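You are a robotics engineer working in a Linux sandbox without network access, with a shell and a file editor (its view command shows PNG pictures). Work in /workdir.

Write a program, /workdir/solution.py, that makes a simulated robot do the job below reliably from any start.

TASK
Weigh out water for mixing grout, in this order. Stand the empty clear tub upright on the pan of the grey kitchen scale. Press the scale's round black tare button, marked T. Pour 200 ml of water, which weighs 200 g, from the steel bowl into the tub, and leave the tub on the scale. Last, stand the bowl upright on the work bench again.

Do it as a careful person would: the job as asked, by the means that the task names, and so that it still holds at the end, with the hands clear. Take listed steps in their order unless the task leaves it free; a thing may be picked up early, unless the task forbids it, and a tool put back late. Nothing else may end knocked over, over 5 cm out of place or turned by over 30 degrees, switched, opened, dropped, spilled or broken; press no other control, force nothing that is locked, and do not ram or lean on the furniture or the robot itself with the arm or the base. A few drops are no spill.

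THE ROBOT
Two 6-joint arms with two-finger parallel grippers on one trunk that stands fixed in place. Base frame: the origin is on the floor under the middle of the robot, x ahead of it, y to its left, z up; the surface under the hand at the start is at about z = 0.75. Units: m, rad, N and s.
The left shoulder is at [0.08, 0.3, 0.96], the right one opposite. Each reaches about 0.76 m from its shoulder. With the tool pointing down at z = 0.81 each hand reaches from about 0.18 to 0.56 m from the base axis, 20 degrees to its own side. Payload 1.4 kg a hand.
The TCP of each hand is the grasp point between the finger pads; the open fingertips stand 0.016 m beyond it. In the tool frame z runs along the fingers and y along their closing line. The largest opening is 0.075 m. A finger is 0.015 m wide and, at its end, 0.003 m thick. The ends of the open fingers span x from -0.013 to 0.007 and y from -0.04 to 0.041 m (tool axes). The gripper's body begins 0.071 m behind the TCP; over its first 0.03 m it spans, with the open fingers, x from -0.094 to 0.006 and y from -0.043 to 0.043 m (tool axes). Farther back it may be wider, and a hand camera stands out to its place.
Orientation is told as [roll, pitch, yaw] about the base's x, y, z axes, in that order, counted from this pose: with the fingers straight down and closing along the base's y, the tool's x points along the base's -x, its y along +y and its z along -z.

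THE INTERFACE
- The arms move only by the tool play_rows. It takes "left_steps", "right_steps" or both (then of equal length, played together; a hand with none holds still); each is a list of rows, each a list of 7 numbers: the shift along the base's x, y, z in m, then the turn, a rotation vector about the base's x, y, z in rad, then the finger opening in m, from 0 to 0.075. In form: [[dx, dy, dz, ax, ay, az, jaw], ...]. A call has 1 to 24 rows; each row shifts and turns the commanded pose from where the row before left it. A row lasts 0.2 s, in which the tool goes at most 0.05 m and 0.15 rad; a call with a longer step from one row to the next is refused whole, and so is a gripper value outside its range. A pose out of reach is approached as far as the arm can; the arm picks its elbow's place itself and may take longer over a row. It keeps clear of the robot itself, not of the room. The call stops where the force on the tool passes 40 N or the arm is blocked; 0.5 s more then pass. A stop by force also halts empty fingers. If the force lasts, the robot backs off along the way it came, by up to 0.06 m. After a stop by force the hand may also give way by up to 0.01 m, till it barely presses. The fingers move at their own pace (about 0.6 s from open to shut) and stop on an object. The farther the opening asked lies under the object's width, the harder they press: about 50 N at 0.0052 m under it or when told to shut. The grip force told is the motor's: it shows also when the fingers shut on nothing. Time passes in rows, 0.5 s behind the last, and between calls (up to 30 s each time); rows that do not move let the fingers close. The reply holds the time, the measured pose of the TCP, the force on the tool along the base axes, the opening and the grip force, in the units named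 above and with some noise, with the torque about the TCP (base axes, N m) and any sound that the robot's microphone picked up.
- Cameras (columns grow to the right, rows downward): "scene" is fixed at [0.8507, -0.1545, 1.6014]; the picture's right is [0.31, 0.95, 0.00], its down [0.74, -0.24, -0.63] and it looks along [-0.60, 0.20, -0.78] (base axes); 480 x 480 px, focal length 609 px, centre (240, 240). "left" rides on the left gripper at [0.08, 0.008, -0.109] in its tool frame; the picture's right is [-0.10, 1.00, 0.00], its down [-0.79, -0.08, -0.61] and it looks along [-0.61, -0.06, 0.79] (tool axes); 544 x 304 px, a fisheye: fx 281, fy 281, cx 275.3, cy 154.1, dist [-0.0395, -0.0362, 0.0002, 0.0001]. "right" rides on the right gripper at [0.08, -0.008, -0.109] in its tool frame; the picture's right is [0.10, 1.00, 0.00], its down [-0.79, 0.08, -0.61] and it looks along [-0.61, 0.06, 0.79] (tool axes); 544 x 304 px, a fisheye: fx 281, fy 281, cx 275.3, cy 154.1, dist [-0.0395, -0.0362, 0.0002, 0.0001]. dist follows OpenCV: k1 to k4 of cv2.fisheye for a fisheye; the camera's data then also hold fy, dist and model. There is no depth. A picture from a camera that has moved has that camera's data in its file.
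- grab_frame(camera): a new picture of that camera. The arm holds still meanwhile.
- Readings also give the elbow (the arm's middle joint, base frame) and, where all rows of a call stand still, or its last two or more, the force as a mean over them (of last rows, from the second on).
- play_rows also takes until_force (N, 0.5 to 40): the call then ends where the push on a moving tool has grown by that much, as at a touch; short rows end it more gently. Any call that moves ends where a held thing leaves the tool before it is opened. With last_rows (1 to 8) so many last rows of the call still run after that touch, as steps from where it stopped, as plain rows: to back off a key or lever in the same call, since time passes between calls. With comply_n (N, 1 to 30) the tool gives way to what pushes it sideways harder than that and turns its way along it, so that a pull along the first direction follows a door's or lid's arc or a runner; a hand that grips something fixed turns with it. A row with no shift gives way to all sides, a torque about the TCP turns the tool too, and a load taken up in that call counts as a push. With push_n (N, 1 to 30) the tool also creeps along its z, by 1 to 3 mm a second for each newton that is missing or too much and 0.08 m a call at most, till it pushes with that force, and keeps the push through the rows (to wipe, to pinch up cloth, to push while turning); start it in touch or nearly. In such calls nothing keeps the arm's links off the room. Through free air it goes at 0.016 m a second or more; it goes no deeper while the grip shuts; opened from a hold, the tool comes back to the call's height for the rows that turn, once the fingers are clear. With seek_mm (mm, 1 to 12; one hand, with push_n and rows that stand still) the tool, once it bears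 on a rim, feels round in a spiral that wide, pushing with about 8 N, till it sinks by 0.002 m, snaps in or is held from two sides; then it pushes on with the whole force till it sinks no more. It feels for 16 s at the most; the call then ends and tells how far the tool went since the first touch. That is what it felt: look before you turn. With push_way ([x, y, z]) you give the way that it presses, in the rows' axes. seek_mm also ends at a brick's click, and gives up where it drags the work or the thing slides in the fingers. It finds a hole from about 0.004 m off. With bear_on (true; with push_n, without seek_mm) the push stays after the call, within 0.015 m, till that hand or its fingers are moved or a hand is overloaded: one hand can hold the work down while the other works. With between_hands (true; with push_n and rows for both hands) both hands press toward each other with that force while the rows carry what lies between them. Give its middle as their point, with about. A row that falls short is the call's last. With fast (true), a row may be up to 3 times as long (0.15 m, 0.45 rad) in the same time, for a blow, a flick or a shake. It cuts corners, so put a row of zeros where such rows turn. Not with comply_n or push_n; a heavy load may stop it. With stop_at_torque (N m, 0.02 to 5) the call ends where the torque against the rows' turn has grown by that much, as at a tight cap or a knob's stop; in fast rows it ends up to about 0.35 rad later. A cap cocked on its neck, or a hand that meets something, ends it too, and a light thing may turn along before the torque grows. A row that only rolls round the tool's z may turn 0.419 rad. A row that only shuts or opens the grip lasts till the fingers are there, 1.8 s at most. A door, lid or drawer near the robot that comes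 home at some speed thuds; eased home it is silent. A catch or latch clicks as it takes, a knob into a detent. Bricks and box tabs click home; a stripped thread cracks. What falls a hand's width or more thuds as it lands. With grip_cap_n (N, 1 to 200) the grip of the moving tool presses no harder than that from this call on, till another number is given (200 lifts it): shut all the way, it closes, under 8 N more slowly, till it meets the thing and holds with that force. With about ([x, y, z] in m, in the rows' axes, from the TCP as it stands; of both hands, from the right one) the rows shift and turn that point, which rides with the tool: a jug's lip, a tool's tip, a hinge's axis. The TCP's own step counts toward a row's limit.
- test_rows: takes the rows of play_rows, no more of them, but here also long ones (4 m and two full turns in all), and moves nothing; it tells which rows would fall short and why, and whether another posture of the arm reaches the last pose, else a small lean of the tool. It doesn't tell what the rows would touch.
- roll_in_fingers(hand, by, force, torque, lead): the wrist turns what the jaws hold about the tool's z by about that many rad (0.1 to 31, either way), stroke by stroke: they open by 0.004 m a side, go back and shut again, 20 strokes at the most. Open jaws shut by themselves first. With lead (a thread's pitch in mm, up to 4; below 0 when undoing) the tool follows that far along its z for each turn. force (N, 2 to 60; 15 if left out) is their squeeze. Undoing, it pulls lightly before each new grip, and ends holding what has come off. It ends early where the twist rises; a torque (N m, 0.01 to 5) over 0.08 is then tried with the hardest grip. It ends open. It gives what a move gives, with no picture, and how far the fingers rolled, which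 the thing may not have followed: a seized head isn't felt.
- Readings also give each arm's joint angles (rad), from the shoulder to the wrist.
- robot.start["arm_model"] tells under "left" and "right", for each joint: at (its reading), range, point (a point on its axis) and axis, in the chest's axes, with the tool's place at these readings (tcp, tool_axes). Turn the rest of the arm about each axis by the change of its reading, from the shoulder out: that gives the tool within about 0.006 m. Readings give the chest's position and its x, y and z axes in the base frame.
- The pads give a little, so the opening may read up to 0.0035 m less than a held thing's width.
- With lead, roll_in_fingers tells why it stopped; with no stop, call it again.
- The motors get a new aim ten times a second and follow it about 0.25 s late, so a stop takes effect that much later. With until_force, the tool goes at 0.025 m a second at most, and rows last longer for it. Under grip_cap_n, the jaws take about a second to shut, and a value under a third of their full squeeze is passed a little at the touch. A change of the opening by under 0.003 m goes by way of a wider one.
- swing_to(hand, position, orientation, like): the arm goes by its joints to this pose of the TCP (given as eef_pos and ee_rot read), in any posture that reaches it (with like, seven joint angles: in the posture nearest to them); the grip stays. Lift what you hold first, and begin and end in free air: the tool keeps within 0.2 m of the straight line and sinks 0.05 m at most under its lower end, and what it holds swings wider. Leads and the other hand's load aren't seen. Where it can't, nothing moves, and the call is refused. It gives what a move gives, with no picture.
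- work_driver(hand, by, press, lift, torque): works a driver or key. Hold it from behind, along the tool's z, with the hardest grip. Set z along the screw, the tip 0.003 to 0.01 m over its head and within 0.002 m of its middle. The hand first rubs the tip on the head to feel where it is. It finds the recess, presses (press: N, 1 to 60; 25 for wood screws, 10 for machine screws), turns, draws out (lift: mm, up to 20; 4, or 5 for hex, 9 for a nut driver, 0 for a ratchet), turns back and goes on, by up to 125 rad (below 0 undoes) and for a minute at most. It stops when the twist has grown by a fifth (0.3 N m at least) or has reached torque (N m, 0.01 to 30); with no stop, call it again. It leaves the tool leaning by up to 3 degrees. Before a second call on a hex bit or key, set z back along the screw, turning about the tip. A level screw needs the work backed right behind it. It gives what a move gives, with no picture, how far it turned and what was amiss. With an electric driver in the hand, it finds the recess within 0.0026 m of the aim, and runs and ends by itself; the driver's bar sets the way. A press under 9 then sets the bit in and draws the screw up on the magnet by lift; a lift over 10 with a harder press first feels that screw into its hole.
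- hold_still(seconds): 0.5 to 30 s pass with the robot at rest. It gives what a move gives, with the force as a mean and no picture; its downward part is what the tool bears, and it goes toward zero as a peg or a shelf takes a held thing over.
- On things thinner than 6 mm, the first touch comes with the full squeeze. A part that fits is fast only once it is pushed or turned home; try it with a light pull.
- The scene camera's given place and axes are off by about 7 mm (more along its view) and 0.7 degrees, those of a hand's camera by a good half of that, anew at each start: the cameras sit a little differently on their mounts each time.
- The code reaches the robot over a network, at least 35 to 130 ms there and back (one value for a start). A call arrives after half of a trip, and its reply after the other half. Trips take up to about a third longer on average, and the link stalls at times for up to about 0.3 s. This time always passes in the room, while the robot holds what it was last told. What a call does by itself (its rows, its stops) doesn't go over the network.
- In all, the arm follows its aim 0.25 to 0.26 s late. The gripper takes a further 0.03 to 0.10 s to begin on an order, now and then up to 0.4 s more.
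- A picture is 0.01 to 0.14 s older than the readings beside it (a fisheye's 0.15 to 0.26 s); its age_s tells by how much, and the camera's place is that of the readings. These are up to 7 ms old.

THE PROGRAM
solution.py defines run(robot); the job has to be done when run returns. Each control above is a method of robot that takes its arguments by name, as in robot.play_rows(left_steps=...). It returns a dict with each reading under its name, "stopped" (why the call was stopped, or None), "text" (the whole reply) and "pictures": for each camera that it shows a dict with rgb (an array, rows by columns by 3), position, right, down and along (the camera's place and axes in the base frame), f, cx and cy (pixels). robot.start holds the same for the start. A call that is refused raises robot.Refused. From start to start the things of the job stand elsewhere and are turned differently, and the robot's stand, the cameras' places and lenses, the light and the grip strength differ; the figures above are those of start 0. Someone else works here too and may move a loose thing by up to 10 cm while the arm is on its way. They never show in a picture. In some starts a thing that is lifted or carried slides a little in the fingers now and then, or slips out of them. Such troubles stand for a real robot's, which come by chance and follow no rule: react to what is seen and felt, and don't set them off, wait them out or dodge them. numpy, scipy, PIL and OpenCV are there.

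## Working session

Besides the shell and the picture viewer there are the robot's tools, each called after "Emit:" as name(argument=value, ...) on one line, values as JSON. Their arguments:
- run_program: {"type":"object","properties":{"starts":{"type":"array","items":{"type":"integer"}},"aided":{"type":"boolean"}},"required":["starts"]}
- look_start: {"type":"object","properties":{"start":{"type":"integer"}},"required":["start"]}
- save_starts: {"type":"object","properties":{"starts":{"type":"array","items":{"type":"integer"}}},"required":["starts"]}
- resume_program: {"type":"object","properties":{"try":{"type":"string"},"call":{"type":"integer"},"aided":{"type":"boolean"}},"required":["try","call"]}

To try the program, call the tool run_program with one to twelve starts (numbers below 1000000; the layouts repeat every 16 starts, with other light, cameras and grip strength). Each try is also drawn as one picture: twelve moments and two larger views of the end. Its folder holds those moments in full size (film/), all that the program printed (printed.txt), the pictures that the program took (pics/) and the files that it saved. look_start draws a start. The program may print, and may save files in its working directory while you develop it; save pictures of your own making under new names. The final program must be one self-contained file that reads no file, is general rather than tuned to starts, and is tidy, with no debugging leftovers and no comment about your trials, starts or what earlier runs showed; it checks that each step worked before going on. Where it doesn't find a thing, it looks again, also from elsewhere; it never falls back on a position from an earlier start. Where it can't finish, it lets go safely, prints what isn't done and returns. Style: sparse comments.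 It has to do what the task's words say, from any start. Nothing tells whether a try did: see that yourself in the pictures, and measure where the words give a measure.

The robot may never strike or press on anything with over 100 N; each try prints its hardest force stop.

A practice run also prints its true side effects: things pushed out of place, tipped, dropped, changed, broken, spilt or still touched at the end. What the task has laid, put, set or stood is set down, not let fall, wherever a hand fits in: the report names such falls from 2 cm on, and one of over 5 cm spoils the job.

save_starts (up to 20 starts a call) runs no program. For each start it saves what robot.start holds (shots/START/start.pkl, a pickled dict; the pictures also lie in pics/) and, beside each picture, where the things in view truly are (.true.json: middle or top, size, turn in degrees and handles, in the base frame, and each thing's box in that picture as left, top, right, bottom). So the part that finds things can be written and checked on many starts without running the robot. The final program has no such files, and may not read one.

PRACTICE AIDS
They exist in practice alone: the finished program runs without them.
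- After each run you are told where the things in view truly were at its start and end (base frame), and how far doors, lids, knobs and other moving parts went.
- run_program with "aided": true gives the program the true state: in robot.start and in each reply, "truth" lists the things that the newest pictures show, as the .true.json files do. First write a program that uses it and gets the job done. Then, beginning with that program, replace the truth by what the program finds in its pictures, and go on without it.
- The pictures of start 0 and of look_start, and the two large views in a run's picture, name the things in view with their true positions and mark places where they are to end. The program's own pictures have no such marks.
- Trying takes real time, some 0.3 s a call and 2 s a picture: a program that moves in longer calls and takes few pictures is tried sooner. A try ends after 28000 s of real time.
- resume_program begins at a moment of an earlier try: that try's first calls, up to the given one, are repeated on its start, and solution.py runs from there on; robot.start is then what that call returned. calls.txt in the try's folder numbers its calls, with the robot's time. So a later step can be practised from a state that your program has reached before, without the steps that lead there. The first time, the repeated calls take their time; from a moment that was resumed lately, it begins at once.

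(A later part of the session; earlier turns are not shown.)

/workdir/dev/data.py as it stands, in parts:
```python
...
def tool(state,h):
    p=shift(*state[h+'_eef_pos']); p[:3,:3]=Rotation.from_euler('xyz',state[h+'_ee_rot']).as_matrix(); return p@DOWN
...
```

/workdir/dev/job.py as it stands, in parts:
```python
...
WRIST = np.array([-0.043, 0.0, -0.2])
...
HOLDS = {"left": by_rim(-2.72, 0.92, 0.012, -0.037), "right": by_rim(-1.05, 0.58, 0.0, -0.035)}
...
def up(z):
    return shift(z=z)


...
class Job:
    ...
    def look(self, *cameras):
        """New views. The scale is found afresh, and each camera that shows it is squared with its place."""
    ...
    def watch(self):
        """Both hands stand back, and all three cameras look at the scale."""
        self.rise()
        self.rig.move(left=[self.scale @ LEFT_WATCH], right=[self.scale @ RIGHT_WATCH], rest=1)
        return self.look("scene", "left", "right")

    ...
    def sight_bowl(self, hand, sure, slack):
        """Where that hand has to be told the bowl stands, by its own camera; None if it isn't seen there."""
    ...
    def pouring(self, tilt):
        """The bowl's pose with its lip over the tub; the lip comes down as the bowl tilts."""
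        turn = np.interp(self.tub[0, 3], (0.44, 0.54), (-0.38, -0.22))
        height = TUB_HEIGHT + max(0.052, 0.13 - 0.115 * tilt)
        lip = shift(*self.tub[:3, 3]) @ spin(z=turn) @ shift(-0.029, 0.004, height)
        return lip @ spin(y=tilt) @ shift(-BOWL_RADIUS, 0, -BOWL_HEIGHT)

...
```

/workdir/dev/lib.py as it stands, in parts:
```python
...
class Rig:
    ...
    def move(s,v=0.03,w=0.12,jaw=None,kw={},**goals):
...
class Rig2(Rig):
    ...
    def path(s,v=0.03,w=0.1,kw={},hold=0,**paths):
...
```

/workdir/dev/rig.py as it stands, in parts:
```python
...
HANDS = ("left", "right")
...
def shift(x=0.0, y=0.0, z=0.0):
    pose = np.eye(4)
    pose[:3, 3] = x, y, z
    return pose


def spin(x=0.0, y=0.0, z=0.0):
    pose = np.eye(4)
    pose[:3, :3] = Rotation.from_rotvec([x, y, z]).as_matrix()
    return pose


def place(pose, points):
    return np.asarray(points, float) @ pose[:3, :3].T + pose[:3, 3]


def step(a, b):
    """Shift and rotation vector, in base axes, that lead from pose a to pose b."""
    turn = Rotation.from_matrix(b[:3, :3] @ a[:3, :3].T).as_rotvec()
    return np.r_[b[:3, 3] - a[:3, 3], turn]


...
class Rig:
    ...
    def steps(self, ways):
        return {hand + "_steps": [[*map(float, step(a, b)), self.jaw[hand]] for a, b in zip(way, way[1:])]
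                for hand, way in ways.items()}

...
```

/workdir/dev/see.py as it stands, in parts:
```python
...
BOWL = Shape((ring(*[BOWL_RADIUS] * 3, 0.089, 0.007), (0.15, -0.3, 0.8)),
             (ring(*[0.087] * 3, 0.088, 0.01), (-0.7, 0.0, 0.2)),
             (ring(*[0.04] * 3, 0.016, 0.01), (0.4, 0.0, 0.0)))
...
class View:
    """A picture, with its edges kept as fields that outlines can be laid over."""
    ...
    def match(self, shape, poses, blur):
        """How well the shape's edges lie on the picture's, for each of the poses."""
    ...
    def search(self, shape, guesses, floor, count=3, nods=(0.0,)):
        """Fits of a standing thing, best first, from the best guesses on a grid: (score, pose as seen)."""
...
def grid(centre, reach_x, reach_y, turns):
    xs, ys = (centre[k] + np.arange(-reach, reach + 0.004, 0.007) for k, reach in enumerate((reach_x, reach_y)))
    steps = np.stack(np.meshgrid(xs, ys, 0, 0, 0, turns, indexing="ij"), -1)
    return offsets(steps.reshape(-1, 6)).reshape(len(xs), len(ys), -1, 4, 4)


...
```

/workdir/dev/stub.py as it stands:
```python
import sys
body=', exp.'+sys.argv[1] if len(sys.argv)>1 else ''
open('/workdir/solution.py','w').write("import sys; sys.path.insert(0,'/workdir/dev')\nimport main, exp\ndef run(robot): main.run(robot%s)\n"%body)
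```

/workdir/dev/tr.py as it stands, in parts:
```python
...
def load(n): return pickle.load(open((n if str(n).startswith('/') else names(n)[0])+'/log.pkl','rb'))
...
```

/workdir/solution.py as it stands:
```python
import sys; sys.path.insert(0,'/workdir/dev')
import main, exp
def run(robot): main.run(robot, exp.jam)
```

```bash
cd /workdir; cat > dev/t63.py <<'E'
import glob,pickle,sys,numpy as np
sys.path.insert(0,'/workdir/dev')
for d in sorted(glob.glob('/workdir/runs/0[2-5]*/log.pkl')):
    L=pickle.load(open(d,'rb'))
    P=[x for x in L if x['call']=='play_rows' and 'trickle' in x['tag'] and 'left_steps' in x['kw']]
    if not P: continue
    x=max(P,key=lambda x:x['r']['left_joint angles'][4]); r=x['r']
    T=[y['what'][3] for y in L if y['call']=='note' and y['tag']=='weigh']
    print(d.split('/')[-2],x['truth']['kitchen scale']['centre'][:2],'Lq',np.delete(r['left_joint angles'],2),'Rq',np.delete(r['right_joint angles'],2),'tilt',max(y['truth']['water bowl']['tilt'] for y in P),'told %.3f'%max(T),'maxF %.0f'%max(np.linalg.norm(y['r']['left_contact_force']) for y in P))
E
python dev/t63.py
cat >> dev/exp.py <<'E'
def probe(robot):
    job=Job(robot); rig=job.rig; rig.jaw=dict.fromkeys(HANDS,0.016)
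    job.tub=shift(0.486,-0.066,BENCH+0.018)
    def pose(h,t): return up(0.02)@job.pouring(t)@HOLDS[h]
    rig.move(right=[shift(0.33,-0.4,1.0)@DOWN],left=[up(0.1)@rig.aim['left']],speed=0.045,rate=0.14)
    rig.move(left=[pose('left',0.0),pose('left',0.55)],speed=0.045,rate=0.14,rest=1)
    import arm
    for t in np.arange(0.6,0.9,0.025):
        P=pose('left',t); txt=robot.test_rows(**rig.steps({'left':rig.way('left',[P],9,9)}))['text']
        ok=rig.move(left=[P],rest=1); r=rig.state
        print('%.3f'%t,ok,np.round(step(P,rig.pose('left'))*[1000,1000,1000,57,57,57],1),np.delete(r['left_joint angles'],2),np.round(arm.ik('left',P)[0][0],3),r['left_contact_force'],txt[:200].replace('\n',' | '))
        if not ok: print(r['text'][:600]); break
E
python dev/stub.py probe
```

```text
021_start24 [0.42, -0.02] Lq [ 0.717  0.325  1.37   1.26   0.93  -0.501] Rq [0.421 0.379 1.566 1.079 1.115 0.569] tilt 39 told 0.770 maxF 14
022_start36 [0.52, -0.02] Lq [ 0.663  0.702  0.754  1.426  0.962 -0.48 ] Rq [0.337 0.836 0.874 1.396 1.134 0.316] tilt 39 told 0.720 maxF 18
023_start37 [0.47, -0.07] Lq [ 0.726  0.693  0.752  1.504  0.915 -0.396] Rq [0.279 0.604 1.246 1.3   1.094 0.276] tilt 39 told 0.791 maxF 18
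023_start42 [0.47, -0.02] Lq [ 0.639  0.422  1.278  1.203  0.867 -0.553] Rq [0.407 0.559 1.374 1.107 1.121 0.433] tilt 39 told 0.711 maxF 12
023_start44 [0.42, -0.07] Lq [ 0.768  0.471  1.121  1.349  0.895 -0.476] Rq [0.328 0.372 1.632 1.044 1.059 0.414] tilt 39 told 0.783 maxF 12
024_start39 [0.47, -0.07] Lq [ 0.789  0.639  0.878  1.269  0.976 -0.353] Rq [0.272 0.531 1.335 1.244 1.168 0.318] tilt 39 told 0.706 maxF 18
024_start40 [0.42, -0.02] Lq [ 0.686  0.223  1.487  1.267  0.899 -0.552] Rq [0.471 0.37  1.581 1.04  1.08  0.613] tilt 39 told 0.766 maxF 13
024_start41 [0.42, -0.07] Lq [ 0.787  0.332  1.381  1.119  0.885 -0.492] Rq [0.363 0.326 1.691 0.993 1.07  0.405] tilt 39 told 0.714 maxF 12
024_start43 [0.42, -0.02] Lq [ 0.71   0.229  1.52   1.182  0.902 -0.55 ] Rq [0.489 0.339 1.635 1.021 1.145 0.63 ] tilt 39 told 0.735 maxF 13
024_start45 [0.42, -0.07] Lq [ 0.819  0.326  1.374  1.141  0.93  -0.421] Rq [0.358 0.244 1.74  1.058 1.143 0.456] tilt 39 told 0.710 maxF 13
024_start46 [0.47, -0.07] Lq [ 0.74   0.497  1.171  1.164  0.937 -0.442] Rq [0.309 0.517 1.471 1.066 1.077 0.342] tilt 39 told 0.700 maxF 14
024_start48 [0.42, -0.07] Lq [ 0.826  0.452  1.166  1.211  0.958 -0.384] Rq [0.312 0.356 1.635 1.068 1.072 0.41 ] tilt 39 told 0.742 maxF 13
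024_start49 [0.42, -0.02] Lq [ 0.719  0.281  1.419  1.206  0.956 -0.527] Rq [0.478 0.407 1.581 0.995 1.129 0.604] tilt 39 told 0.729 maxF 11
024_start50 [0.42, -0.02] Lq [ 0.721  0.257  1.401  1.337  0.897 -0.578] Rq [0.482 0.335 1.616 1.04  1.136 0.593] tilt 39 told 0.743 maxF 15
024_start51 [0.42, -0.02] Lq [ 0.744  0.25   1.471  1.175  0.881 -0.518] Rq [0.461 0.286 1.705 1.016 1.119 0.597] tilt 39 told 0.747 maxF 13
026_start24 [0.42, -0.02] Lq [ 0.716  0.276  1.424  1.278  0.922 -0.515] Rq [0.457 0.34  1.59  1.08  1.14  0.648] tilt 39 told 0.759 maxF 16
026_start3 [0.42, -0.02] Lq [ 0.712  0.209  1.48   1.216  0.913 -0.569] Rq [0.492 0.335 1.614 0.991 1.134 0.555] tilt 39 told 0.693 maxF 13
026_start47 [0.42, -0.02] Lq [ 0.681  0.283  1.407  1.312  0.845 -0.637] Rq [0.464 0.325 1.662 0.962 1.129 0.548] tilt 39 told 0.729 maxF 13
026_start52 [0.52, -0.02] Lq [ 0.644  0.532  1.042  1.194  0.923 -0.485] Rq [0.346 0.827 0.819 1.445 1.148 0.302] tilt 39 told 0.663 maxF 15
026_start53 [0.47, -0.07] Lq [ 0.75   0.586  0.908  1.415  0.932 -0.401] Rq [0.284 0.538 1.297 1.262 1.079 0.283] tilt 39 told 0.742 maxF 20
026_start54 [0.47, -0.07] Lq [ 0.7    0.553  1.004  1.386  0.888 -0.476] Rq [0.305 0.513 1.368 1.227 1.073 0.321] tilt 39 told 0.773 maxF 15
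026_start55 [0.47, -0.07] Lq [ 0.749  0.447  1.171  1.159  0.894 -0.405] Rq [0.314 0.518 1.363 1.211 1.129 0.353] tilt 40 told 0.713 maxF 15
028_start52 [0.52, -0.02] Lq [ 0.695  0.548  1.021  1.18   1.007 -0.407] Rq [0.351 0.744 0.967 1.353 1.175 0.318] tilt 39 told 0.633 maxF 17
028_start55 [0.47, -0.07] Lq [ 0.78   0.496  1.091  1.244  0.935 -0.41 ] Rq [0.332 0.412 1.461 1.122 1.225 0.363] tilt 39 told 0.648 maxF 18
028_start56 [0.42, -0.02] Lq [ 0.686  0.286  1.288  1.452  0.909 -0.588] Rq [0.476 0.297 1.571 1.061 1.124 0.646] tilt 39 told 0.924 maxF 20
028_start57 [0.42, -0.07] Lq [ 0.829  0.415  1.199  1.222  0.939 -0.428] Rq [0.335 0.257 1.705 1.061 1.11  0.449] tilt 39 told 0.754 maxF 14
028_start60 [0.42, -0.07] Lq [ 0.798  0.435  1.107  1.379  0.913 -0.478] Rq [0.335 0.257 1.71  1.007 1.063 0.461] tilt 38 told 0.887 maxF 21
028_start62 [0.47, -0.07] Lq [ 0.771  0.586  0.892  1.368  0.997 -0.403] Rq [0.298 0.475 1.363 1.227 1.11  0.34 ] tilt 38 told 0.859 maxF 19
028_start64 [0.42, -0.07] Lq [ 0.824  0.38   1.232  1.274  0.944 -0.48 ] Rq [0.37  0.251 1.744 0.972 1.077 0.469] tilt 39 told 0.807 maxF 17
029_start38 [0.47, -0.07] Lq [ 0.724  0.473  1.183  1.215  0.909 -0.464] Rq [0.312 0.527 1.342 1.253 1.127 0.278] tilt 39 told 0.762 maxF 13
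029_start52 [0.52, -0.02] Lq [ 0.696  0.546  1.025  1.166  1.009 -0.386] Rq [0.349 0.77  0.908 1.396 1.189 0.312] tilt 39 told 0.646 maxF 18
029_start54 [0.47, -0.07] Lq [ 0.737  0.431  1.276  1.121  0.946 -0.426] Rq [0.323 0.468 1.457 1.173 1.136 0.38 ] tilt 39 told 0.729 maxF 12
029_start59 [0.42, -0.02] Lq [ 0.689  0.278  1.396  1.302  0.876 -0.569] Rq [0.464 0.368 1.567 1.061 1.103 0.527] tilt 39 told 0.767 maxF 15
029_start61 [0.42, -0.07] Lq [ 0.827  0.358  1.34   1.143  0.967 -0.379] Rq [0.36  0.253 1.777 1.018 1.147 0.525] tilt 39 told 0.728 maxF 16
029_start65 [0.42, -0.02] Lq [ 0.738  0.3    1.393  1.222  0.941 -0.497] Rq [0.463 0.398 1.6   1.    1.143 0.552] tilt 39 told 0.775 maxF 13
029_start66 [0.42, -0.02] Lq [ 0.738  0.234  1.452  1.276  0.937 -0.532] Rq [0.499 0.332 1.669 0.956 1.152 0.611] tilt 39 told 0.740 maxF 18
029_start67 [0.42, -0.02] Lq [ 0.733  0.192  1.529  1.176  0.913 -0.529] Rq [0.503 0.309 1.712 0.927 1.124 0.602] tilt 39 told 0.706 maxF 11
030_start38 [0.47, -0.07] Lq [ 0.71   0.518  1.133  1.239  0.887 -0.414] Rq [0.304 0.586 1.283 1.319 1.107 0.307] tilt 40 told 0.834 maxF 13
036_start123456 [0.42, -0.07] Lq [ 0.82   0.476  1.098  1.299  0.911 -0.384] Rq [0.318 0.332 1.682 1.082 1.086 0.384] tilt 39 told 0.822 maxF 11
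036_start2007 [0.47, -0.07] Lq [ 0.799  0.504  1.07   1.19   0.983 -0.356] Rq [0.312 0.435 1.456 1.154 1.168 0.354] tilt 39 told 0.662 maxF 17
036_start31415 [0.47, -0.07] Lq [ 0.764  0.539  0.993  1.316  0.922 -0.438] Rq [0.307 0.489 1.377 1.183 1.152 0.295] tilt 39 told 0.701 maxF 22
036_start77777 [0.42, -0.02] Lq [ 0.731  0.223  1.475  1.239  0.916 -0.572] Rq [0.499 0.374 1.58  1.014 1.152 0.532] tilt 39 told 0.726 maxF 16
050_start5015 [0.47, -0.07] Lq [ 0.801  0.719  0.702  1.403  0.998 -0.323] Rq [0.264 0.518 1.395 1.171 1.119 0.316] tilt 39 told 0.736 maxF 23
054_start5015 [0.47, -0.07] Lq [ 0.798  0.663  0.759  1.414  1.014 -0.358] Rq [0.29  0.48  1.433 1.112 1.127 0.342] tilt 37 told 0.720 maxF 34
```

Emit:
run_program(starts=[5015], aided=true)

```text
start 5015: the program ran to its end; ended at 18 s after 24 calls; force stops 0; side effects: none; picture: runs/055_start5015/film.png
truly, at the start (base frame, m): reject tub middle [0.396, 0.247, 0.808], turned 101.0 degrees; kitchen scale pan top [0.488, -0.07, 0.768], turned -90.0 degrees; kitchen scale tare button middle [0.384, -0.125, 0.769], slid to -0.0 (shut 0.0, open 0.002); water bowl middle [0.391, -0.335, 0.795], turned 73.0 degrees; work bench top [0.648, 0.137, 0.75], turned -90.0 degrees; kitchen scale middle [0.47, -0.07, 0.759], turned -90.0 degrees; sponge middle [0.615, -0.425, 0.766]; mosaic sample board middle [0.645, -0.255, 0.756], turned -90.0 degrees; red cover mould middle [0.718, 0.235, 0.754], turned -90.0 degrees; marble tile middle [0.687, 0.489, 0.756], turned 97.0 degrees; marble tile middle [0.681, 0.54, 0.756], turned 7.0 degrees; marble tile middle [0.738, 0.495, 0.756], turned 97.0 degrees; marble tile middle [0.675, 0.591, 0.756], turned -83.0 degrees; marble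 tile middle [0.731, 0.546, 0.756], turned 97.0 degrees
truly, at the end (base frame, m): reject tub middle [0.396, 0.247, 0.808], turned 101.0 degrees; kitchen scale pan top [0.488, -0.07, 0.768], turned -90.0 degrees; kitchen scale tare button middle [0.384, -0.125, 0.769], slid to -0.0 (shut 0.0, open 0.002); water bowl middle [0.391, -0.335, 0.795], turned 73.0 degrees; work bench top [0.648, 0.137, 0.75], turned -90.0 degrees; kitchen scale middle [0.47, -0.07, 0.759], turned -90.0 degrees; sponge middle [0.615, -0.425, 0.766]; mosaic sample board middle [0.645, -0.255, 0.756], turned -90.0 degrees
truly, parts that move: kitchen scale tare button slides from 0 (shut) to 2 (open) mm: -0 at the start, -0 to -0 on the way, -0 at the end
 True [-0.3  1.   1.4 -0.2 -0.6 -0.1] [ 0.773  0.368  1.279  1.093  0.929 -0.403] [ 0.77   0.374  1.279  1.087  0.924 -0.4  ] [-7.1, 3.3, -4.9] every row is in reach
0.650 True [-0.1  1.5  1.6  0.1 -0.6 -0.1] [ 0.766  0.4    1.229  1.136  0.918 -0.405] [ 0.764  0.403  1.233  1.127  0.911 -0.401] [-4.9, 3.8, -2.4] every row is in reach
0.675 True [-0.4  1.4  0.6 -0.  -0.6 -0. ] [ 0.761  0.426  1.19   1.169  0.906 -0.405] [ 0.758  0.434  1.186  1.168  0.899 -0.404] [-7.8, 4.7, -5.7] every row is in reach
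0.700 True [-0.2  1.   0.9  0.  -0.6  0. ] [ 0.756  0.461  1.124  1.223  0.894 -0.405] [ 0.752  0.468  1.122  1.221  0.887 -0.406] [-5.8, 3.3, -2.4] every row is in reach
0.725 True [-0.6  1.4  1.5  0.  -0.5  0.1] [ 0.749  0.497  1.054  1.281  0.883 -0.407] [ 0.746  0.506  1.051  1.279  0.875 -0.409] [-5.0, 2.6, -3.9] every row is in reach
0.750 True [-0.5  0.7  1.6  0.1 -0.6  0.2] [ 0.744  0.539  0.977  1.34   0.871 -0.407] [ 0.741  0.547  0.974  1.34   0.863 -0.413] [-5.5, 3.4, -2.9] every row is in reach
0.775 True [-1.   0.7  2.  -0.  -0.7  0.3] [ 0.74   0.579  0.897  1.4    0.86  -0.408] [ 0.735  0.593  0.888  1.405  0.851 -0.416] [-4.5, 3.4, -3.9] every row is in reach
0.800 True [ 5.7 -4.8  3.1 -1.7 -2.5  0.3] [ 0.733  0.628  0.805  1.426  0.85  -0.412] [ 0.729  0.645  0.79   1.476  0.84  -0.421] [-5.8, 3.7, -4.0] every row is in reach
0.825 True [ 14.  -13.1   2.1  -4.   -5.    0.5] [ 0.728  0.668  0.733  1.419  0.836 -0.412] [ 0.724  0.707  0.672  1.558  0.829 -0.425] [-12.6, 6.9, -10.1] every row is in reach
0.850 False [ 12.3 -13.1  -1.4  -4.7  -6.5   0.4] [ 0.728  0.672  0.728  1.419  0.836 -0.412] [ 0.718  0.793  0.507  1.664  0.818 -0.43 ] [-8.7, 3.2, -6.6] left hand would fall short: row 1 (row 1: joint 4 at its end (1 is at the shoulder); short by 0.007 m and 0.035 rad; no clear posture reaches the last pose from here; it does with the tool turned by [
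t: 17.5
left_eef_pos: [0.326, -0.0688, 1.0561]
left_ee_rot: [-0.575, -0.578, -1.091]
left_contact_force: [-8.7, 3.2, -6.6]
left_moment: [-0.49, -0.62, 0.02]
left_finger_gap: 0.0155
left_gripper_force: 0.1
left_joint angles: [0.728, 0.672, 0.0, 0.728, 1.419, 0.836, -0.412]
left_elbow: [0.1971, 0.1791, 1.1662]
left hand out of reach, approached as far as the arm can: row 1 (row 1: joint 4 at its end (1 is at the shoulder); short by 0.006 m and 0.035 rad)
right_eef_pos: [0.3304, -0.3989, 0.9967]
right_ee_rot: [0.003, 0.01, -0.003]
right_contact_force: [0.7, 0.2, -0.6]
right_moment: [0.01, -0.03,
```

```bash
cd /workdir; cat dev/see.py; cat dev/data.py
```

```text
import cv2
import numpy as np
from scipy import ndimage
from scipy.spatial.transform import Rotation
from rig import *

BENCH = 0.75
SCALE_TOP = 0.018
DISPLAY = shift(-0.086, 0.0, SCALE_TOP)
BUTTON = shift(-0.086, -0.055, SCALE_TOP + 0.003)
PAN = shift(0.018, 0.0, SCALE_TOP)
TUB_HALF = (0.088, 0.081)
TUB_HEIGHT = 0.116
BOWL_RADIUS = 0.094
BOWL_HEIGHT = 0.09


def corners(half_x, half_y, radius, z, count):
    """Points round the corners of a level rectangle, anticlockwise."""
    angles = (np.arange(count) + 0.5) * 2 * np.pi / count
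    out = np.column_stack([np.cos(angles), np.sin(angles)])
    return np.column_stack([np.sign(out) * (half_x - radius, half_y - radius) + radius * out, np.full(count, z)])


def ring(half_x, half_y, radius, z, spacing):
    """Short strokes, evenly spaced along such a rectangle."""
    path = corners(half_x, half_y, radius, z, 128)
    path = np.vstack([path, path[:1]])
    run = np.r_[0, np.cumsum(np.linalg.norm(np.diff(path, axis=0), axis=1))]
    at = np.linspace(0, run[-1], round(run[-1] / spacing), endpoint=False)[:, None] + (0, 0.001)
    return np.dstack([np.interp(at, run, axis) for axis in path.T])


class Shape:
    """Strokes along a thing's edges. Each weighs three signs: lighter inside, redder inside, any edge."""

    def __init__(self, *parts):
        self.strokes = np.concatenate([strokes for strokes, _ in parts]).astype(np.float32)
        self.weights = np.concatenate([np.tile(w, (len(strokes), 1)) for strokes, w in parts]).astype(np.float32)

    def seen_from(self, eyes):
        return self.strokes, self.weights


class Tub(Shape):
    """A clear tub shows other edges on the side that faces the camera, and its walls' outline."""

    def __init__(self, *parts, foot, top, wall):
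        super().__init__(*[(strokes, near) for strokes, near, _ in parts])
        self.behind = Shape(*[(strokes, far) for strokes, _, far in parts]).weights
        self.foot, self.top, self.wall = foot.astype(np.float32), top.astype(np.float32), np.float32(wall)

    def seen_from(self, eyes):
        along = self.strokes[:, 1] - self.strokes[:, 0]
        outward = np.cross(along, np.float32([0, 0, 1])) * 1000 + np.float32([0, 0, -0.1])
        facing = eyes @ outward.T > (outward * self.strokes[:, 0]).sum(1)
        weights = np.where(facing[..., None], self.weights, self.behind)
        outward = np.cross(np.roll(self.foot, -1, 0) - self.foot, self.top - self.foot)
        facing = (eyes @ outward.T > (outward * self.foot).sum(1)).astype(int)
        change = facing - np.roll(facing, 1, 1)
        at = np.float32(np.linspace(0.05, 0.9, 11)[:, None] + (0, 0.01))[..., None]
        sides = [self.foot[i, None, None] + (self.top - self.foot)[i, None, None] * way
                 for i, way in ((change.argmin(1), at), (change.argmax(1), at[:, ::-1]))]
        walls = np.broadcast_to(facing.any(1)[:, None, None] * self.wall, (len(eyes), 2 * len(at), 3))
        strokes = np.broadcast_to(self.strokes, (len(eyes), *self.strokes.shape))
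        return np.concatenate([strokes, *sides], 1), np.concatenate([weights, walls], 1)


SCALE = Shape((ring(0.109, 0.0845, 0.018, SCALE_TOP, 0.01), (0.0, -0.6, 0.5)),
              (place(DISPLAY, ring(0.0115, 0.03, 0.001, 0.0, 0.005)), (0.5, -0.5, 0.0)),
              (place(BUTTON, ring(0.009, 0.009, 0.009, 0.0, 0.003)), (-1.0, 0.0, 0.0)))
BOWL = Shape((ring(*[BOWL_RADIUS] * 3, 0.089, 0.007), (0.15, -0.3, 0.8)),
             (ring(*[0.087] * 3, 0.088, 0.01), (-0.7, 0.0, 0.2)),
             (ring(*[0.04] * 3, 0.016, 0.01), (0.4, 0.0, 0.0)))
TUB = Tub((ring(*TUB_HALF, 0.03, 0.114, 0.012), (0.5, -0.4, 0.2), (0.2, -0.4, 0.3)),
          (ring(0.072, 0.065, 0.017, 0.114, 0.012), (-0.3, 0.3, 0.1), (-0.6, 0.3, 0.1)),
          (ring(0.065, 0.057, 0.014, 0.003, 0.01), (-1.0, -0.2, 0.2), (0.0, 0.0, 0.0)),
          (ring(0.055, 0.048, 0.008, 0.003, 0.012), (0.3, 0.0, 0.0), (0.2, 0.0, 0.1)),
          foot=corners(0.065, 0.057, 0.014, 0.005, 24), top=corners(0.074, 0.067, 0.018, 0.105, 24),
          wall=(-0.9, -0.2, 0.2))


class View:
    """A picture, with its edges kept as fields that outlines can be laid over."""

    def __init__(self, picture, tool=None):
        self.lens = picture
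        self.rgb = picture["rgb"].astype(np.float32)
        self.pose = np.eye(4)
        self.pose[:3] = np.column_stack([picture[k] for k in ("right", "down", "along", "position")])
        self.on_hand = tool is not None
        self.pivot = (tool if self.on_hand else self.pose)[:3, 3]
        self.lean = 0.05 if self.on_hand else 0.008
        self.squared = False
        self.fields = {}

    def project(self, points):
        """Pixels of points given in the camera's axes."""
        lens = self.lens
        x, y, z = points[..., 0], points[..., 1], points[..., 2]
        if "dist" in lens:
            radius = np.sqrt(x * x + y * y) + 1e-9
            angle = np.minimum(np.arctan2(radius, z), 1.25)
            a2 = angle * angle
            k1, k2, k3, k4 = map(float, lens["dist"])
            gain = angle * (1 + a2 * (k1 + a2 * (k2 + a2 * (k3 + a2 * k4)))) / radius
        else:
            gain = 1 / np.maximum(z, 1e-3)
        return (float(lens["cx"]) + float(lens["f"]) * x * gain,
                float(lens["cy"]) + float(lens.get("fy", lens["f"])) * y * gain)

    def sample(self, image, pose, points):
        u, v = self.project(place(np.linalg.inv(self.pose) @ pose, points).astype(np.float32))
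        return cv2.remap(image, u, v, cv2.INTER_CUBIC)

    def clear(self):
        """Where the picture shows the room, not the lens's border or the hand's own fingers."""
        if not self.on_hand:
            return np.ones(self.rgb.shape[:2], bool)
        grey = cv2.GaussianBlur(self.rgb.mean(2), (0, 0), 1.0)
        dark = grey < 1.45 * np.median(grey[-25:, 200:350])
        dark[:100] = False
        blobs, _ = ndimage.label(ndimage.binary_opening(dark))
        fingers = np.isin(blobs, blobs[-25:, 200:350]) & dark
        return ~ndimage.binary_dilation(fingers | (grey < 6), iterations=3)

    def field(self, blur):
        blur = 0.0 if blur < 0.6 else 1.5 ** round(np.log(blur) / np.log(1.5))
        if not self.fields:
            level, clear = np.log(self.rgb + 12), self.clear()
            slopes = []
            for channel, width in ((level.mean(2), 0.7), (level[..., 0] - level[..., 1], 1.3)):
                dy, dx = np.gradient(cv2.GaussianBlur(channel, (0, 0), width))
                power = dx * dx + dy * dy
                usual = 0.5 * (power + cv2.GaussianBlur(power, (0, 0), 2.0)) + 2 * np.median(power[clear]) + 1e-7
                slopes.append((dx + 1j * dy) * clear / np.sqrt(usual))
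            slopes.append(slopes[0] ** 2)
            self.fields[0.0] = np.array([np.dstack([s.real, s.imag]) for s in slopes], np.float32)
        if blur not in self.fields:
            self.fields[blur] = [cv2.GaussianBlur(f, (0, 0), blur) * np.float32(np.hypot(1, 0.5 * blur))
                                 for f in self.fields[0.0]]
        return self.fields[blur]

    def signs(self, strokes, local, blur):
        ends = strokes.reshape(*strokes.shape[:-3], -1, 3) @ local[:, :3, :3].transpose(0, 2, 1) + local[:, None, :3, 3]
        u, v = self.project(ends)
        inward = (v[:, 1::2] - v[:, ::2]) - 1j * (u[:, 1::2] - u[:, ::2])
        inward /= np.abs(inward) + 1e-9
        u, v = np.ascontiguousarray(u[:, ::2]), np.ascontiguousarray(v[:, ::2])
        pixels = blur * self.lens["f"] / np.linalg.norm(local[:, :3, 3].mean(0))
        found = [cv2.remap(f, u, v, cv2.INTER_LINEAR) for f in self.field(pixels)]
        return np.stack([f[..., 0] * way.real + f[..., 1] * way.imag
                         for f, way in zip(found, (inward, inward, inward * inward))], -1)

    def match(self, shape, poses, blur):
        """How well the shape's edges lie on the picture's, for each of the poses."""
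        values = []
        for first in range(0, len(poses), 1000):
            local = (np.linalg.inv(self.pose) @ poses[first:first + 1000]).astype(np.float32)
            strokes, weights = shape.seen_from(-np.einsum("nij,ni->nj", local[:, :3, :3], local[:, :3, 3]))
            values.append((self.signs(strokes, local, blur) * weights).sum((1, 2)))
        return np.concatenate(values)

    def nodded(self, turn):
        return shift(*self.pivot) @ turn @ shift(*-self.pivot)

    def level_with(self, pose, rotation):
        """Where a thing seen at that pose is, given its true rotation: the rest is the camera's error."""
        error = np.eye(4)
        error[:3, :3] = rotation[:3, :3] @ pose[:3, :3].T
        return self.nodded(error) @ pose

    def square(self, error, landmark):
        """Takes out the camera's error as it showed at the landmark."""
        self.pose, self.pivot = error @ self.pose, landmark[:3, 3]
        self.lean, self.squared = 0.015, True

    def follow(self, shape, pose):
        """Fits a thing anew near the pose at which the last picture showed it: (score, pose as seen)."""
        give = (0.004, 0.004, 0.003, 0.01, 0.01, 0.015)

        def oddness(poses):
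            moves = np.linalg.inv(pose) @ poses
            return ((np.c_[moves[:, :3, 3], Rotation.from_matrix(moves[:, :3, :3]).as_rotvec()] / give) ** 2).sum(1)

        return fit(shape, [self], pose, pose, np.multiply(give, 0.7), oddness, 100)

    def search(self, shape, guesses, floor, count=3, nods=(0.0,)):
        """Fits of a standing thing, best first, from the best guesses on a grid: (score, pose as seen)."""

        def oddness(poses):
            up, offset = poses[:, :3, 2], poses[:, :3, 3] - self.pivot
            height = self.pivot[2] + (up * offset).sum(1) - floor(poses)
            loose = 0.01 if self.on_hand and not self.squared else 0.006
            return (up[:, :2] ** 2).sum(1) / self.lean ** 2 + (height / loose) ** 2

        poses = guesses.reshape(-1, 4, 4).copy()
        poses[:, 2, 3] = floor(poses)
        poses = np.concatenate([self.nodded(spin(*nod * self.pose[:3, 0])) @ poses for nod in nods])
        value = self.match(shape, poses, 0.003).reshape(len(nods), *guesses.shape[:3])
        peaks = np.flatnonzero(value == ndimage.maximum_filter(value, (3, 5, 5, 5)))
        lean = min(self.lean, 0.035)
        fits = [fit(shape, [self], guess, guess, (0.007, 0.007, 0.005, lean, lean, 0.07), oddness)
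                for guess in poses[peaks[np.argsort(-value.ravel()[peaks])[:count]]]]
        return sorted(fits, key=lambda found: -found[0])


def offsets(steps):
    poses = np.tile(np.eye(4), (len(steps), 1, 1))
    poses[:, :3, :3] = Rotation.from_rotvec(steps[:, 3:]).as_matrix()
    poses[:, :3, 3] = steps[:, :3]
    return poses


def grid(centre, reach_x, reach_y, turns):
    xs, ys = (centre[k] + np.arange(-reach, reach + 0.004, 0.007) for k, reach in enumerate((reach_x, reach_y)))
    steps = np.stack(np.meshgrid(xs, ys, 0, 0, 0, turns, indexing="ij"), -1)
    return offsets(steps.reshape(-1, 6)).reshape(len(xs), len(ys), -1, 4, 4)


def fit(shape, views, guess, frame, spread, oddness, count=200):
    """Shifts and turns the guess in that frame till the shape lies best on the pictures: (score, pose)."""
    random = np.random.default_rng(0)
    inside = np.linalg.inv(frame) @ guess

    def worth(steps, blur):
        poses = frame @ offsets(steps) @ inside
        return sum(view.match(shape, poses, blur) for view in views) - 20 * np.log1p(oddness(poses) / 20), poses

    mean, scatter = np.zeros(6), np.diag(np.square(spread))
    for blur in np.geomspace(min(0.6 * spread[0], 0.006), 0.0005, 18):
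        tries = random.multivariate_normal(mean, scatter, count)
        best = tries[np.argsort(-worth(tries, blur)[0])[:20]]
        scatter = 0.4 * scatter + 0.6 * (best - mean).T @ (best - mean) / len(best)
        mean = best.mean(0)
    scores, poses = worth(mean[None], 0.0)
    return float(scores[0]), poses[0]


def fit_held(shape, views, expected, tool, give):
    """Like fit, for a thing that may have slid or turned in the fingers by about give (tool axes)."""
    back = np.linalg.inv(expected) @ tool

    def oddness(poses):
        slips = np.linalg.inv(tool) @ poses @ back
        return ((np.c_[slips[:, :3, 3], Rotation.from_matrix(slips[:, :3, :3]).as_rotvec()] / give) ** 2).sum(1)

    slips = [np.eye(4), spin(y=-0.25), spin(y=0.25)]
    slips += [shift(z=-0.02) @ spin(x=hinge) @ shift(z=0.035) for hinge in (-0.25, -0.5)]
    guesses = [tool @ slip @ np.linalg.inv(back) for slip in slips]
    return max((fit(shape, views, guess, tool, np.multiply(give, 0.7), oddness, 400) for guess in guesses),
               key=lambda found: found[0])


def heading(pose):
    return np.arctan2(pose[1, 0], pose[0, 0])


def apart(a, b):
    return np.linalg.norm((a - b)[:2, 3])


def on_bench(poses):
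    return np.full(len(poses), BENCH)
import sys,json,glob,os,pickle; sys.path.insert(0,'/workdir/dev')
import numpy as np
from rig import *
import tr
def poses(truth):
    o={}
    for key,name,z,dy in(('tub','reject tub',None,0),('scale','kitchen scale',None,90),('bowl','water bowl',None,0)):
        if name in truth:
            t=truth[name]; o[key]=shift(*t['centre'][:2],t['centre'][2]-{'tub':0.058,'scale':0.009,'bowl':0.045}[key])@spin(z=np.radians(t['yaw']+dy)); o[key+'tilt']=t['tilt']
    return o
def tool(state,h):
    p=shift(*state[h+'_eef_pos']); p[:3,:3]=Rotation.from_euler('xyz',state[h+'_ee_rot']).as_matrix(); return p@DOWN
def saved(cams=('scene',)):
    for d in sorted(glob.glob('/workdir/shots/*'),key=lambda s:int(s.split('/')[-1])):
        s=pickle.load(open(d+'/start.pkl','rb')); truth={}
        for f in glob.glob(d+'/pics/*.true.json'):
            truth.update({t['name']:t for t in json.load(open(f))['things']})
        for c in cams:
            yield dict(name='s'+d.split('/')[-1],cam=c,tag='start',pic=s['pictures'][c],truth=truth,true=poses(truth),state=s,tool=None if c=='scene' else tool(s,c))
def logged(runs,tags=None,cams=None):
    for d in [d for n in runs for d in tr.names(n)]:
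        n=d[14:].lstrip('0').replace('_start','.')
        for s in tr.shots(tr.load(d)):
            if (tags is None or any(t==s['tag'] or t in s['tag'].split('.') for t in tags)) and (cams is None or s['cam'] in cams):
                s.update(name=f"{n}:{s['i']}",true=poses(s['truth']),tool=None if s['cam']=='scene' else tool(s['state'],s['cam'])); yield s
if __name__=='__main__':
    for s in saved():
        t=s['truth']; print(s['name'],*[(t[n]['centre'],t[n]['yaw']) for n in('reject tub','water bowl','kitchen scale')],t['work bench']['top'][2],np.round(s['pic']['position'],2))
    print({(n,tuple(s['truth'][n]['size'])) for s in saved() for n in('reject tub','water bowl','kitchen scale')})
```

```bash
cd /workdir; cat > dev/t64.py <<'E'
"""pitch error of each hand: from the scale in watch(), and from the bowl in sight_bowl()"""
import glob,pickle,sys,numpy as np,re
sys.path.insert(0,'/workdir/dev')
import data
from job import *
def nrm(r,h):
    a=-r[h+'_joint angles'][0]; return np.array([-np.sin(a),np.cos(a),0])
def err(pose): return np.cross(pose[:3,2],[0,0,1])
for d in sorted(glob.glob('/workdir/runs/0[2-5]*/log.pkl')):
    n=int(d.split('/')[-2][:3])
    if n not in(28,29,30,36,50,54): continue
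    L=pickle.load(open(d,'rb')); st=None; W={h:[] for h in HANDS}; B={h:[] for h in HANDS}; bowl=None
    for i,x in enumerate(L):
        if 'left_eef_pos' in x['r']: st=x['r']
        if x['call']=='note' and x['tag']=='scale':
            m=re.match(r'view:(left|right)(\d+)',x['what'][0])
            if m and x['what'][1]>70 and L[int(m[2])]['tag'].endswith('watch.look.view'): W[m[1]].append(err(x['what'][2])@nrm(st,m[1]))
        if x['call']=='grab_frame' and 'sight_bowl' in x['tag'] and 'draw' not in x['tag'] and len(B['right'])<3:
            h=x['kw']['camera']; T=data.tool(st,h); v=View(x['r']['pictures'][h],T); v.pivot,v.lean=place(T,WRIST),0.07
            c=x['truth']['water bowl']['centre']
            sc,seen=v.search(BOWL,grid(c[:2],0.035,0.035,[0.0]),on_bench,8,np.linspace(-0.14,0.14,15))[0]
            B[h].append(err(seen)@nrm(st,h))
    P=[x for x in L if x['call']=='play_rows' and 'trickle' in x['tag'] and 'left_steps' in x['kw']]
    q={h:max([x['r'][h+'_joint angles'][4] for x in P] or [0]) for h in HANDS}
    print(d.split('/')[-2][:16].ljust(16),L[-1]['truth']['kitchen scale']['centre'][:2],*['| %s watch %.3f±%.3f bowl %s q4 %.2f'%(h[0],np.mean(W[h]),np.std(W[h]),np.round(B[h],3),q[h]) for h in HANDS],flush=True)
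E
timeout 550 python dev/t64.py
```

```text
028_start52      [0.52, -0.02] | l watch 0.052±0.002 bowl [0.069] q4 1.18 | r watch -0.018±0.002 bowl [-0.028] q4 1.35
028_start55      [0.47, -0.07] | l watch 0.061±0.003 bowl [0.1] q4 1.24 | r watch -0.015±0.008 bowl [-0.011] q4 1.12
028_start56      [0.42, -0.02] | l watch -0.032±0.003 bowl [-0.05] q4 1.45 | r watch -0.043±0.004 bowl [0.006] q4 1.06
028_start57      [0.42, -0.07] | l watch 0.008±0.003 bowl [0.007] q4 1.22 | r watch 0.055±0.003 bowl [0.032] q4 1.06
028_start60      [0.42, -0.07] | l watch -0.031±0.003 bowl [-0.04] q4 1.38 | r watch 0.023±0.001 bowl [-0.032] q4 1.01
028_start62      [0.47, -0.07] | l watch -0.033±0.003 bowl [-0.011] q4 1.37 | r watch -0.012±0.001 bowl [-0.02] q4 1.23
028_start64      [0.42, -0.07] | l watch 0.023±0.006 bowl [0.012] q4 1.27 | r watch 0.049±0.003 bowl [0.103] q4 0.97
029_start38      [0.47, -0.07] | l watch -0.075±0.003 bowl [-0.064 -0.07 ] q4 1.22 | r watch -0.013±0.001 bowl [-0.002 -0.006] q4 1.25
029_start52      [0.52, -0.02] | l watch 0.050±0.003 bowl [0.07] q4 1.17 | r watch -0.017±0.002 bowl [-0.034] q4 1.40
029_start54      [0.47, -0.07] | l watch -0.080±0.002 bowl [-0.067] q4 1.12 | r watch -0.010±0.001 bowl [0.008] q4 1.18
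029_start59      [0.42, -0.02] | l watch -0.038±0.002 bowl [-0.041] q4 1.30 | r watch -0.002±0.002 bowl [0.002] q4 1.06
029_start61      [0.42, -0.07] | l watch -0.038±0.007 bowl [-0.026] q4 1.14 | r watch -0.042±0.005 bowl [-0.003] q4 1.02
029_start65      [0.42, -0.02] | l watch -0.046±0.002 bowl [-0.028] q4 1.22 | r watch -0.027±0.002 bowl [-0.082] q4 1.00
029_start66      [0.42, -0.02] | l watch -0.004±0.003 bowl [-0.015] q4 1.28 | r watch -0.027±0.002 bowl [0.01] q4 0.96
029_start67      [0.42, -0.02] | l watch 0.000±0.004 bowl [-0.02] q4 1.18 | r watch 0.019±0.006 bowl [0.01] q4 0.93
030_start38      [0.47, -0.07] | l watch -0.075±0.005 bowl [-0.068] q4 1.24 | r watch -0.016±0.007 bowl [-0.001] q4 1.32
036_start123456  [0.42, -0.07] | l watch 0.021±0.003 bowl [-0.005] q4 1.30 | r watch 0.042±0.002 bowl [0.044] q4 1.08
036_start2007    [0.47, -0.07] | l watch 0.053±0.003 bowl [0.075] q4 1.19 | r watch -0.017±0.001 bowl [-0.021] q4 1.16
036_start31415   [0.47, -0.07] | l watch 0.077±0.007 bowl [0.089] q4 1.32 | r watch -0.016±0.006 bowl [-0.015] q4 1.18
036_start77777   [0.42, -0.02] | l watch -0.032±0.002 bowl [0.016] q4 1.24 | r watch -0.026±0.003 bowl [-0.024] q4 1.01
050_start5015    [0.47, -0.07] | l watch 0.069±0.003 bowl [0.087] q4 1.40 | r watch -0.018±0.001 bowl [0.024] q4 1.18
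054_start5015    [0.47, -0.07] | l watch 0.065±0.013 bowl [0.086 0.085 0.08 ] q4 1.41 | r watch -0.021±0.003 bowl [0.032 0.033 0.03 ] q4 1.17
```

```bash
cd /workdir; cat > dev/t65.py <<'E'
import glob,pickle,sys,numpy as np,re
sys.path.insert(0,'/workdir/dev')
import data
from job import *
for d in sorted(glob.glob('/workdir/runs/0[2-9]*/log.pkl')):
    n=int(d.split('/')[-2][:3])
    if n not in(28,29,30,36,50,54) and n<56: continue
    L=pickle.load(open(d,'rb')); st=None; W=[]; out=[]
    for i,x in enumerate(L):
        if 'left_eef_pos' in x['r']: st=x['r']
        if x['call']=='note' and x['tag']=='scale':
            m=re.match(r'view:(left)(\d+)',x['what'][0])
            if m and x['what'][1]>70 and L[int(m[2])]['tag'].endswith('watch.look.view'): W.append(x['what'][2])
        if x['call']=='play_rows' and x['tag'].endswith('add_water.take_bowl') and len(x['kw'].get('left_steps',[]))==1 and x['kw']['left_steps'][0][6]==0.024 and len(out)<3:
            p=L[i-1]; c=np.array(p['truth']['water bowl']['centre']); T=data.tool(p['r'],'left')
            E=np.cross(W[-1][:3,2],[0,0,1]); q1=0.45; dl=E@[np.sin(q1),np.cos(q1),0]; n1=p['r']['left_joint angles'][0]
            R=spin(*dl*np.array([np.sin(n1),np.cos(n1),0])); w=place(T,WRIST); true=w+R[:3,:3]@(T[:3,3]-w)
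            out.append('d %.3f read %s true~ %s gap %.0f Fz %.0f'%(dl,np.round((T[:3,3]-c)*1000).astype(int),np.round((true-c)*1000).astype(int),1000*L[i+1]['r']['left_finger_gap'],p['r']['left_contact_force'][2]))
    P=[x for x in L if x['call']=='play_rows' and 'trickle' in x['tag'] and 'left_steps' in x['kw']]
    lip=''
    if P:
        x=max(P,key=lambda x:x['truth']['water bowl']['tilt']); b=x['truth']['water bowl']; tub=np.array(x['truth']['reject tub']['centre']); t=np.radians(b['tilt']); turn=np.interp(tub[0],(0.44,0.54),(-0.38,-0.22))
        a=0.094*np.cos(t)+0.045*np.sin(t); lip=np.round((np.array(b['centre'])+[a*np.cos(turn),a*np.sin(turn),-0.094*np.sin(t)+0.045*np.cos(t)]-tub-[0,0,0.058])*1000).astype(int)
        lip='lip %s low %.0f q4 %.2f'%(lip,1000*(b['foot_top_z'][0]-tub[2]-0.058),max(y['r']['left_joint angles'][4] for y in P))
    print(d.split('/')[-2][:16].ljust(16),' | '.join(out),lip)
E
python dev/t65.py
```

```text
028_start52      d 0.053 read [-97 -31  28] true~ [-101  -24   21] gap 17 Fz 3 lip [-19  -2  55] low -35 q4 1.18
028_start55      d 0.065 read [-90 -18  40] true~ [-94  -9  32] gap 17 Fz 2 lip [-23   8  50] low -32 q4 1.24
028_start56      d -0.026 read [-81   8  14] true~ [-79   4  17] gap 17 Fz 0 lip [-13  20  81] low 7 q4 1.45
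028_start57      d 0.007 read [-91 -10  26] true~ [-92  -9  25] gap 16 Fz 2 lip [-15  14  61] low -13 q4 1.22
028_start60      d -0.029 read [-81   4  22] true~ [-79   0  26] gap 16 Fz 2 lip [-19  12  66] low -24 q4 1.38
028_start62      d -0.029 read [-86  -9  15] true~ [-84 -13  18] gap 17 Fz 4 lip [-21  12  66] low -20 q4 1.37
028_start64      d 0.026 read [-94  -5  19] true~ [-95  -1  16] gap 17 Fz 1 lip [-13  13  62] low -18 q4 1.27
029_start38      d -0.074 read [-77   6   3] true~ [-73  -4  13] gap 17 Fz 2 | d -0.074 read [-78   5   2] true~ [-74  -4  12] gap 17 Fz 4 lip [-28  18  49] low -22 q4 1.22
029_start52      d 0.051 read [-97 -32  28] true~ [-100  -25   22] gap 17 Fz 2 lip [-20  -3  56] low -33 q4 1.17
029_start54      d -0.076 read [-73   0   4] true~ [-69 -10  15] gap 17 Fz 2 lip [-28  22  43] low -47 q4 1.12
029_start59      d -0.033 read [-89   0  16] true~ [-87  -5  21] gap 16 Fz 2 lip [-18  14  59] low -25 q4 1.30
029_start61      d -0.030 read [-77  -8  12] true~ [-75 -12  16] gap 16 Fz 2 lip [-20   6  48] low -37 q4 1.14
029_start65      d -0.044 read [-96 -24  16] true~ [-93 -30  22] gap 18 Fz 3 lip [-22   4  42] low -50 q4 1.22
029_start66      d 0.001 read [-88  -4  19] true~ [-88  -4  19] gap 17 Fz 3 lip [-25  13  54] low -35 q4 1.28
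029_start67      d 0.003 read [-89  -4  20] true~ [-89  -4  20] gap 16 Fz 1 lip [-26  15  51] low -36 q4 1.18
030_start38      d -0.073 read [-77   6   2] true~ [-72  -4  12] gap 18 Fz 2 lip [-25  15  45] low -34 q4 1.24
036_start123456  d 0.020 read [-96  -9  22] true~ [-97  -6  19] gap 17 Fz 2 lip [-16  -2  44] low -26 q4 1.30
036_start2007    d 0.056 read [-92 -16  33] true~ [-95  -8  26] gap 18 Fz 2 lip [-17   9  56] low -31 q4 1.19
036_start31415   d 0.085 read [-95  -9  41] true~ [-101    3   30] gap 16 Fz 2 lip [-18   7  57] low -19 q4 1.32
036_start77777   d -0.026 read [-98  -7  14] true~ [-97 -11  17] gap 17 Fz 2 lip [-41  13  51] low -37 q4 1.24
050_start5015    d 0.075 read [-92 -28  38] true~ [-96 -18  28] gap 18 Fz 1 lip [-5 -3 52] low -22 q4 1.40
054_start5015    d 0.076 read [-88 -27  32] true~ [-92 -16  22] gap 40 Fz 1 | d 0.073 read [-89 -26  39] true~ [-93 -16  30] gap 19 Fz 2 | d 0.015 read [-95 -25  48] true~ [-96 -23  46] gap 14 Fz 2 lip [-9  1 58] low -23 q4 1.41
```

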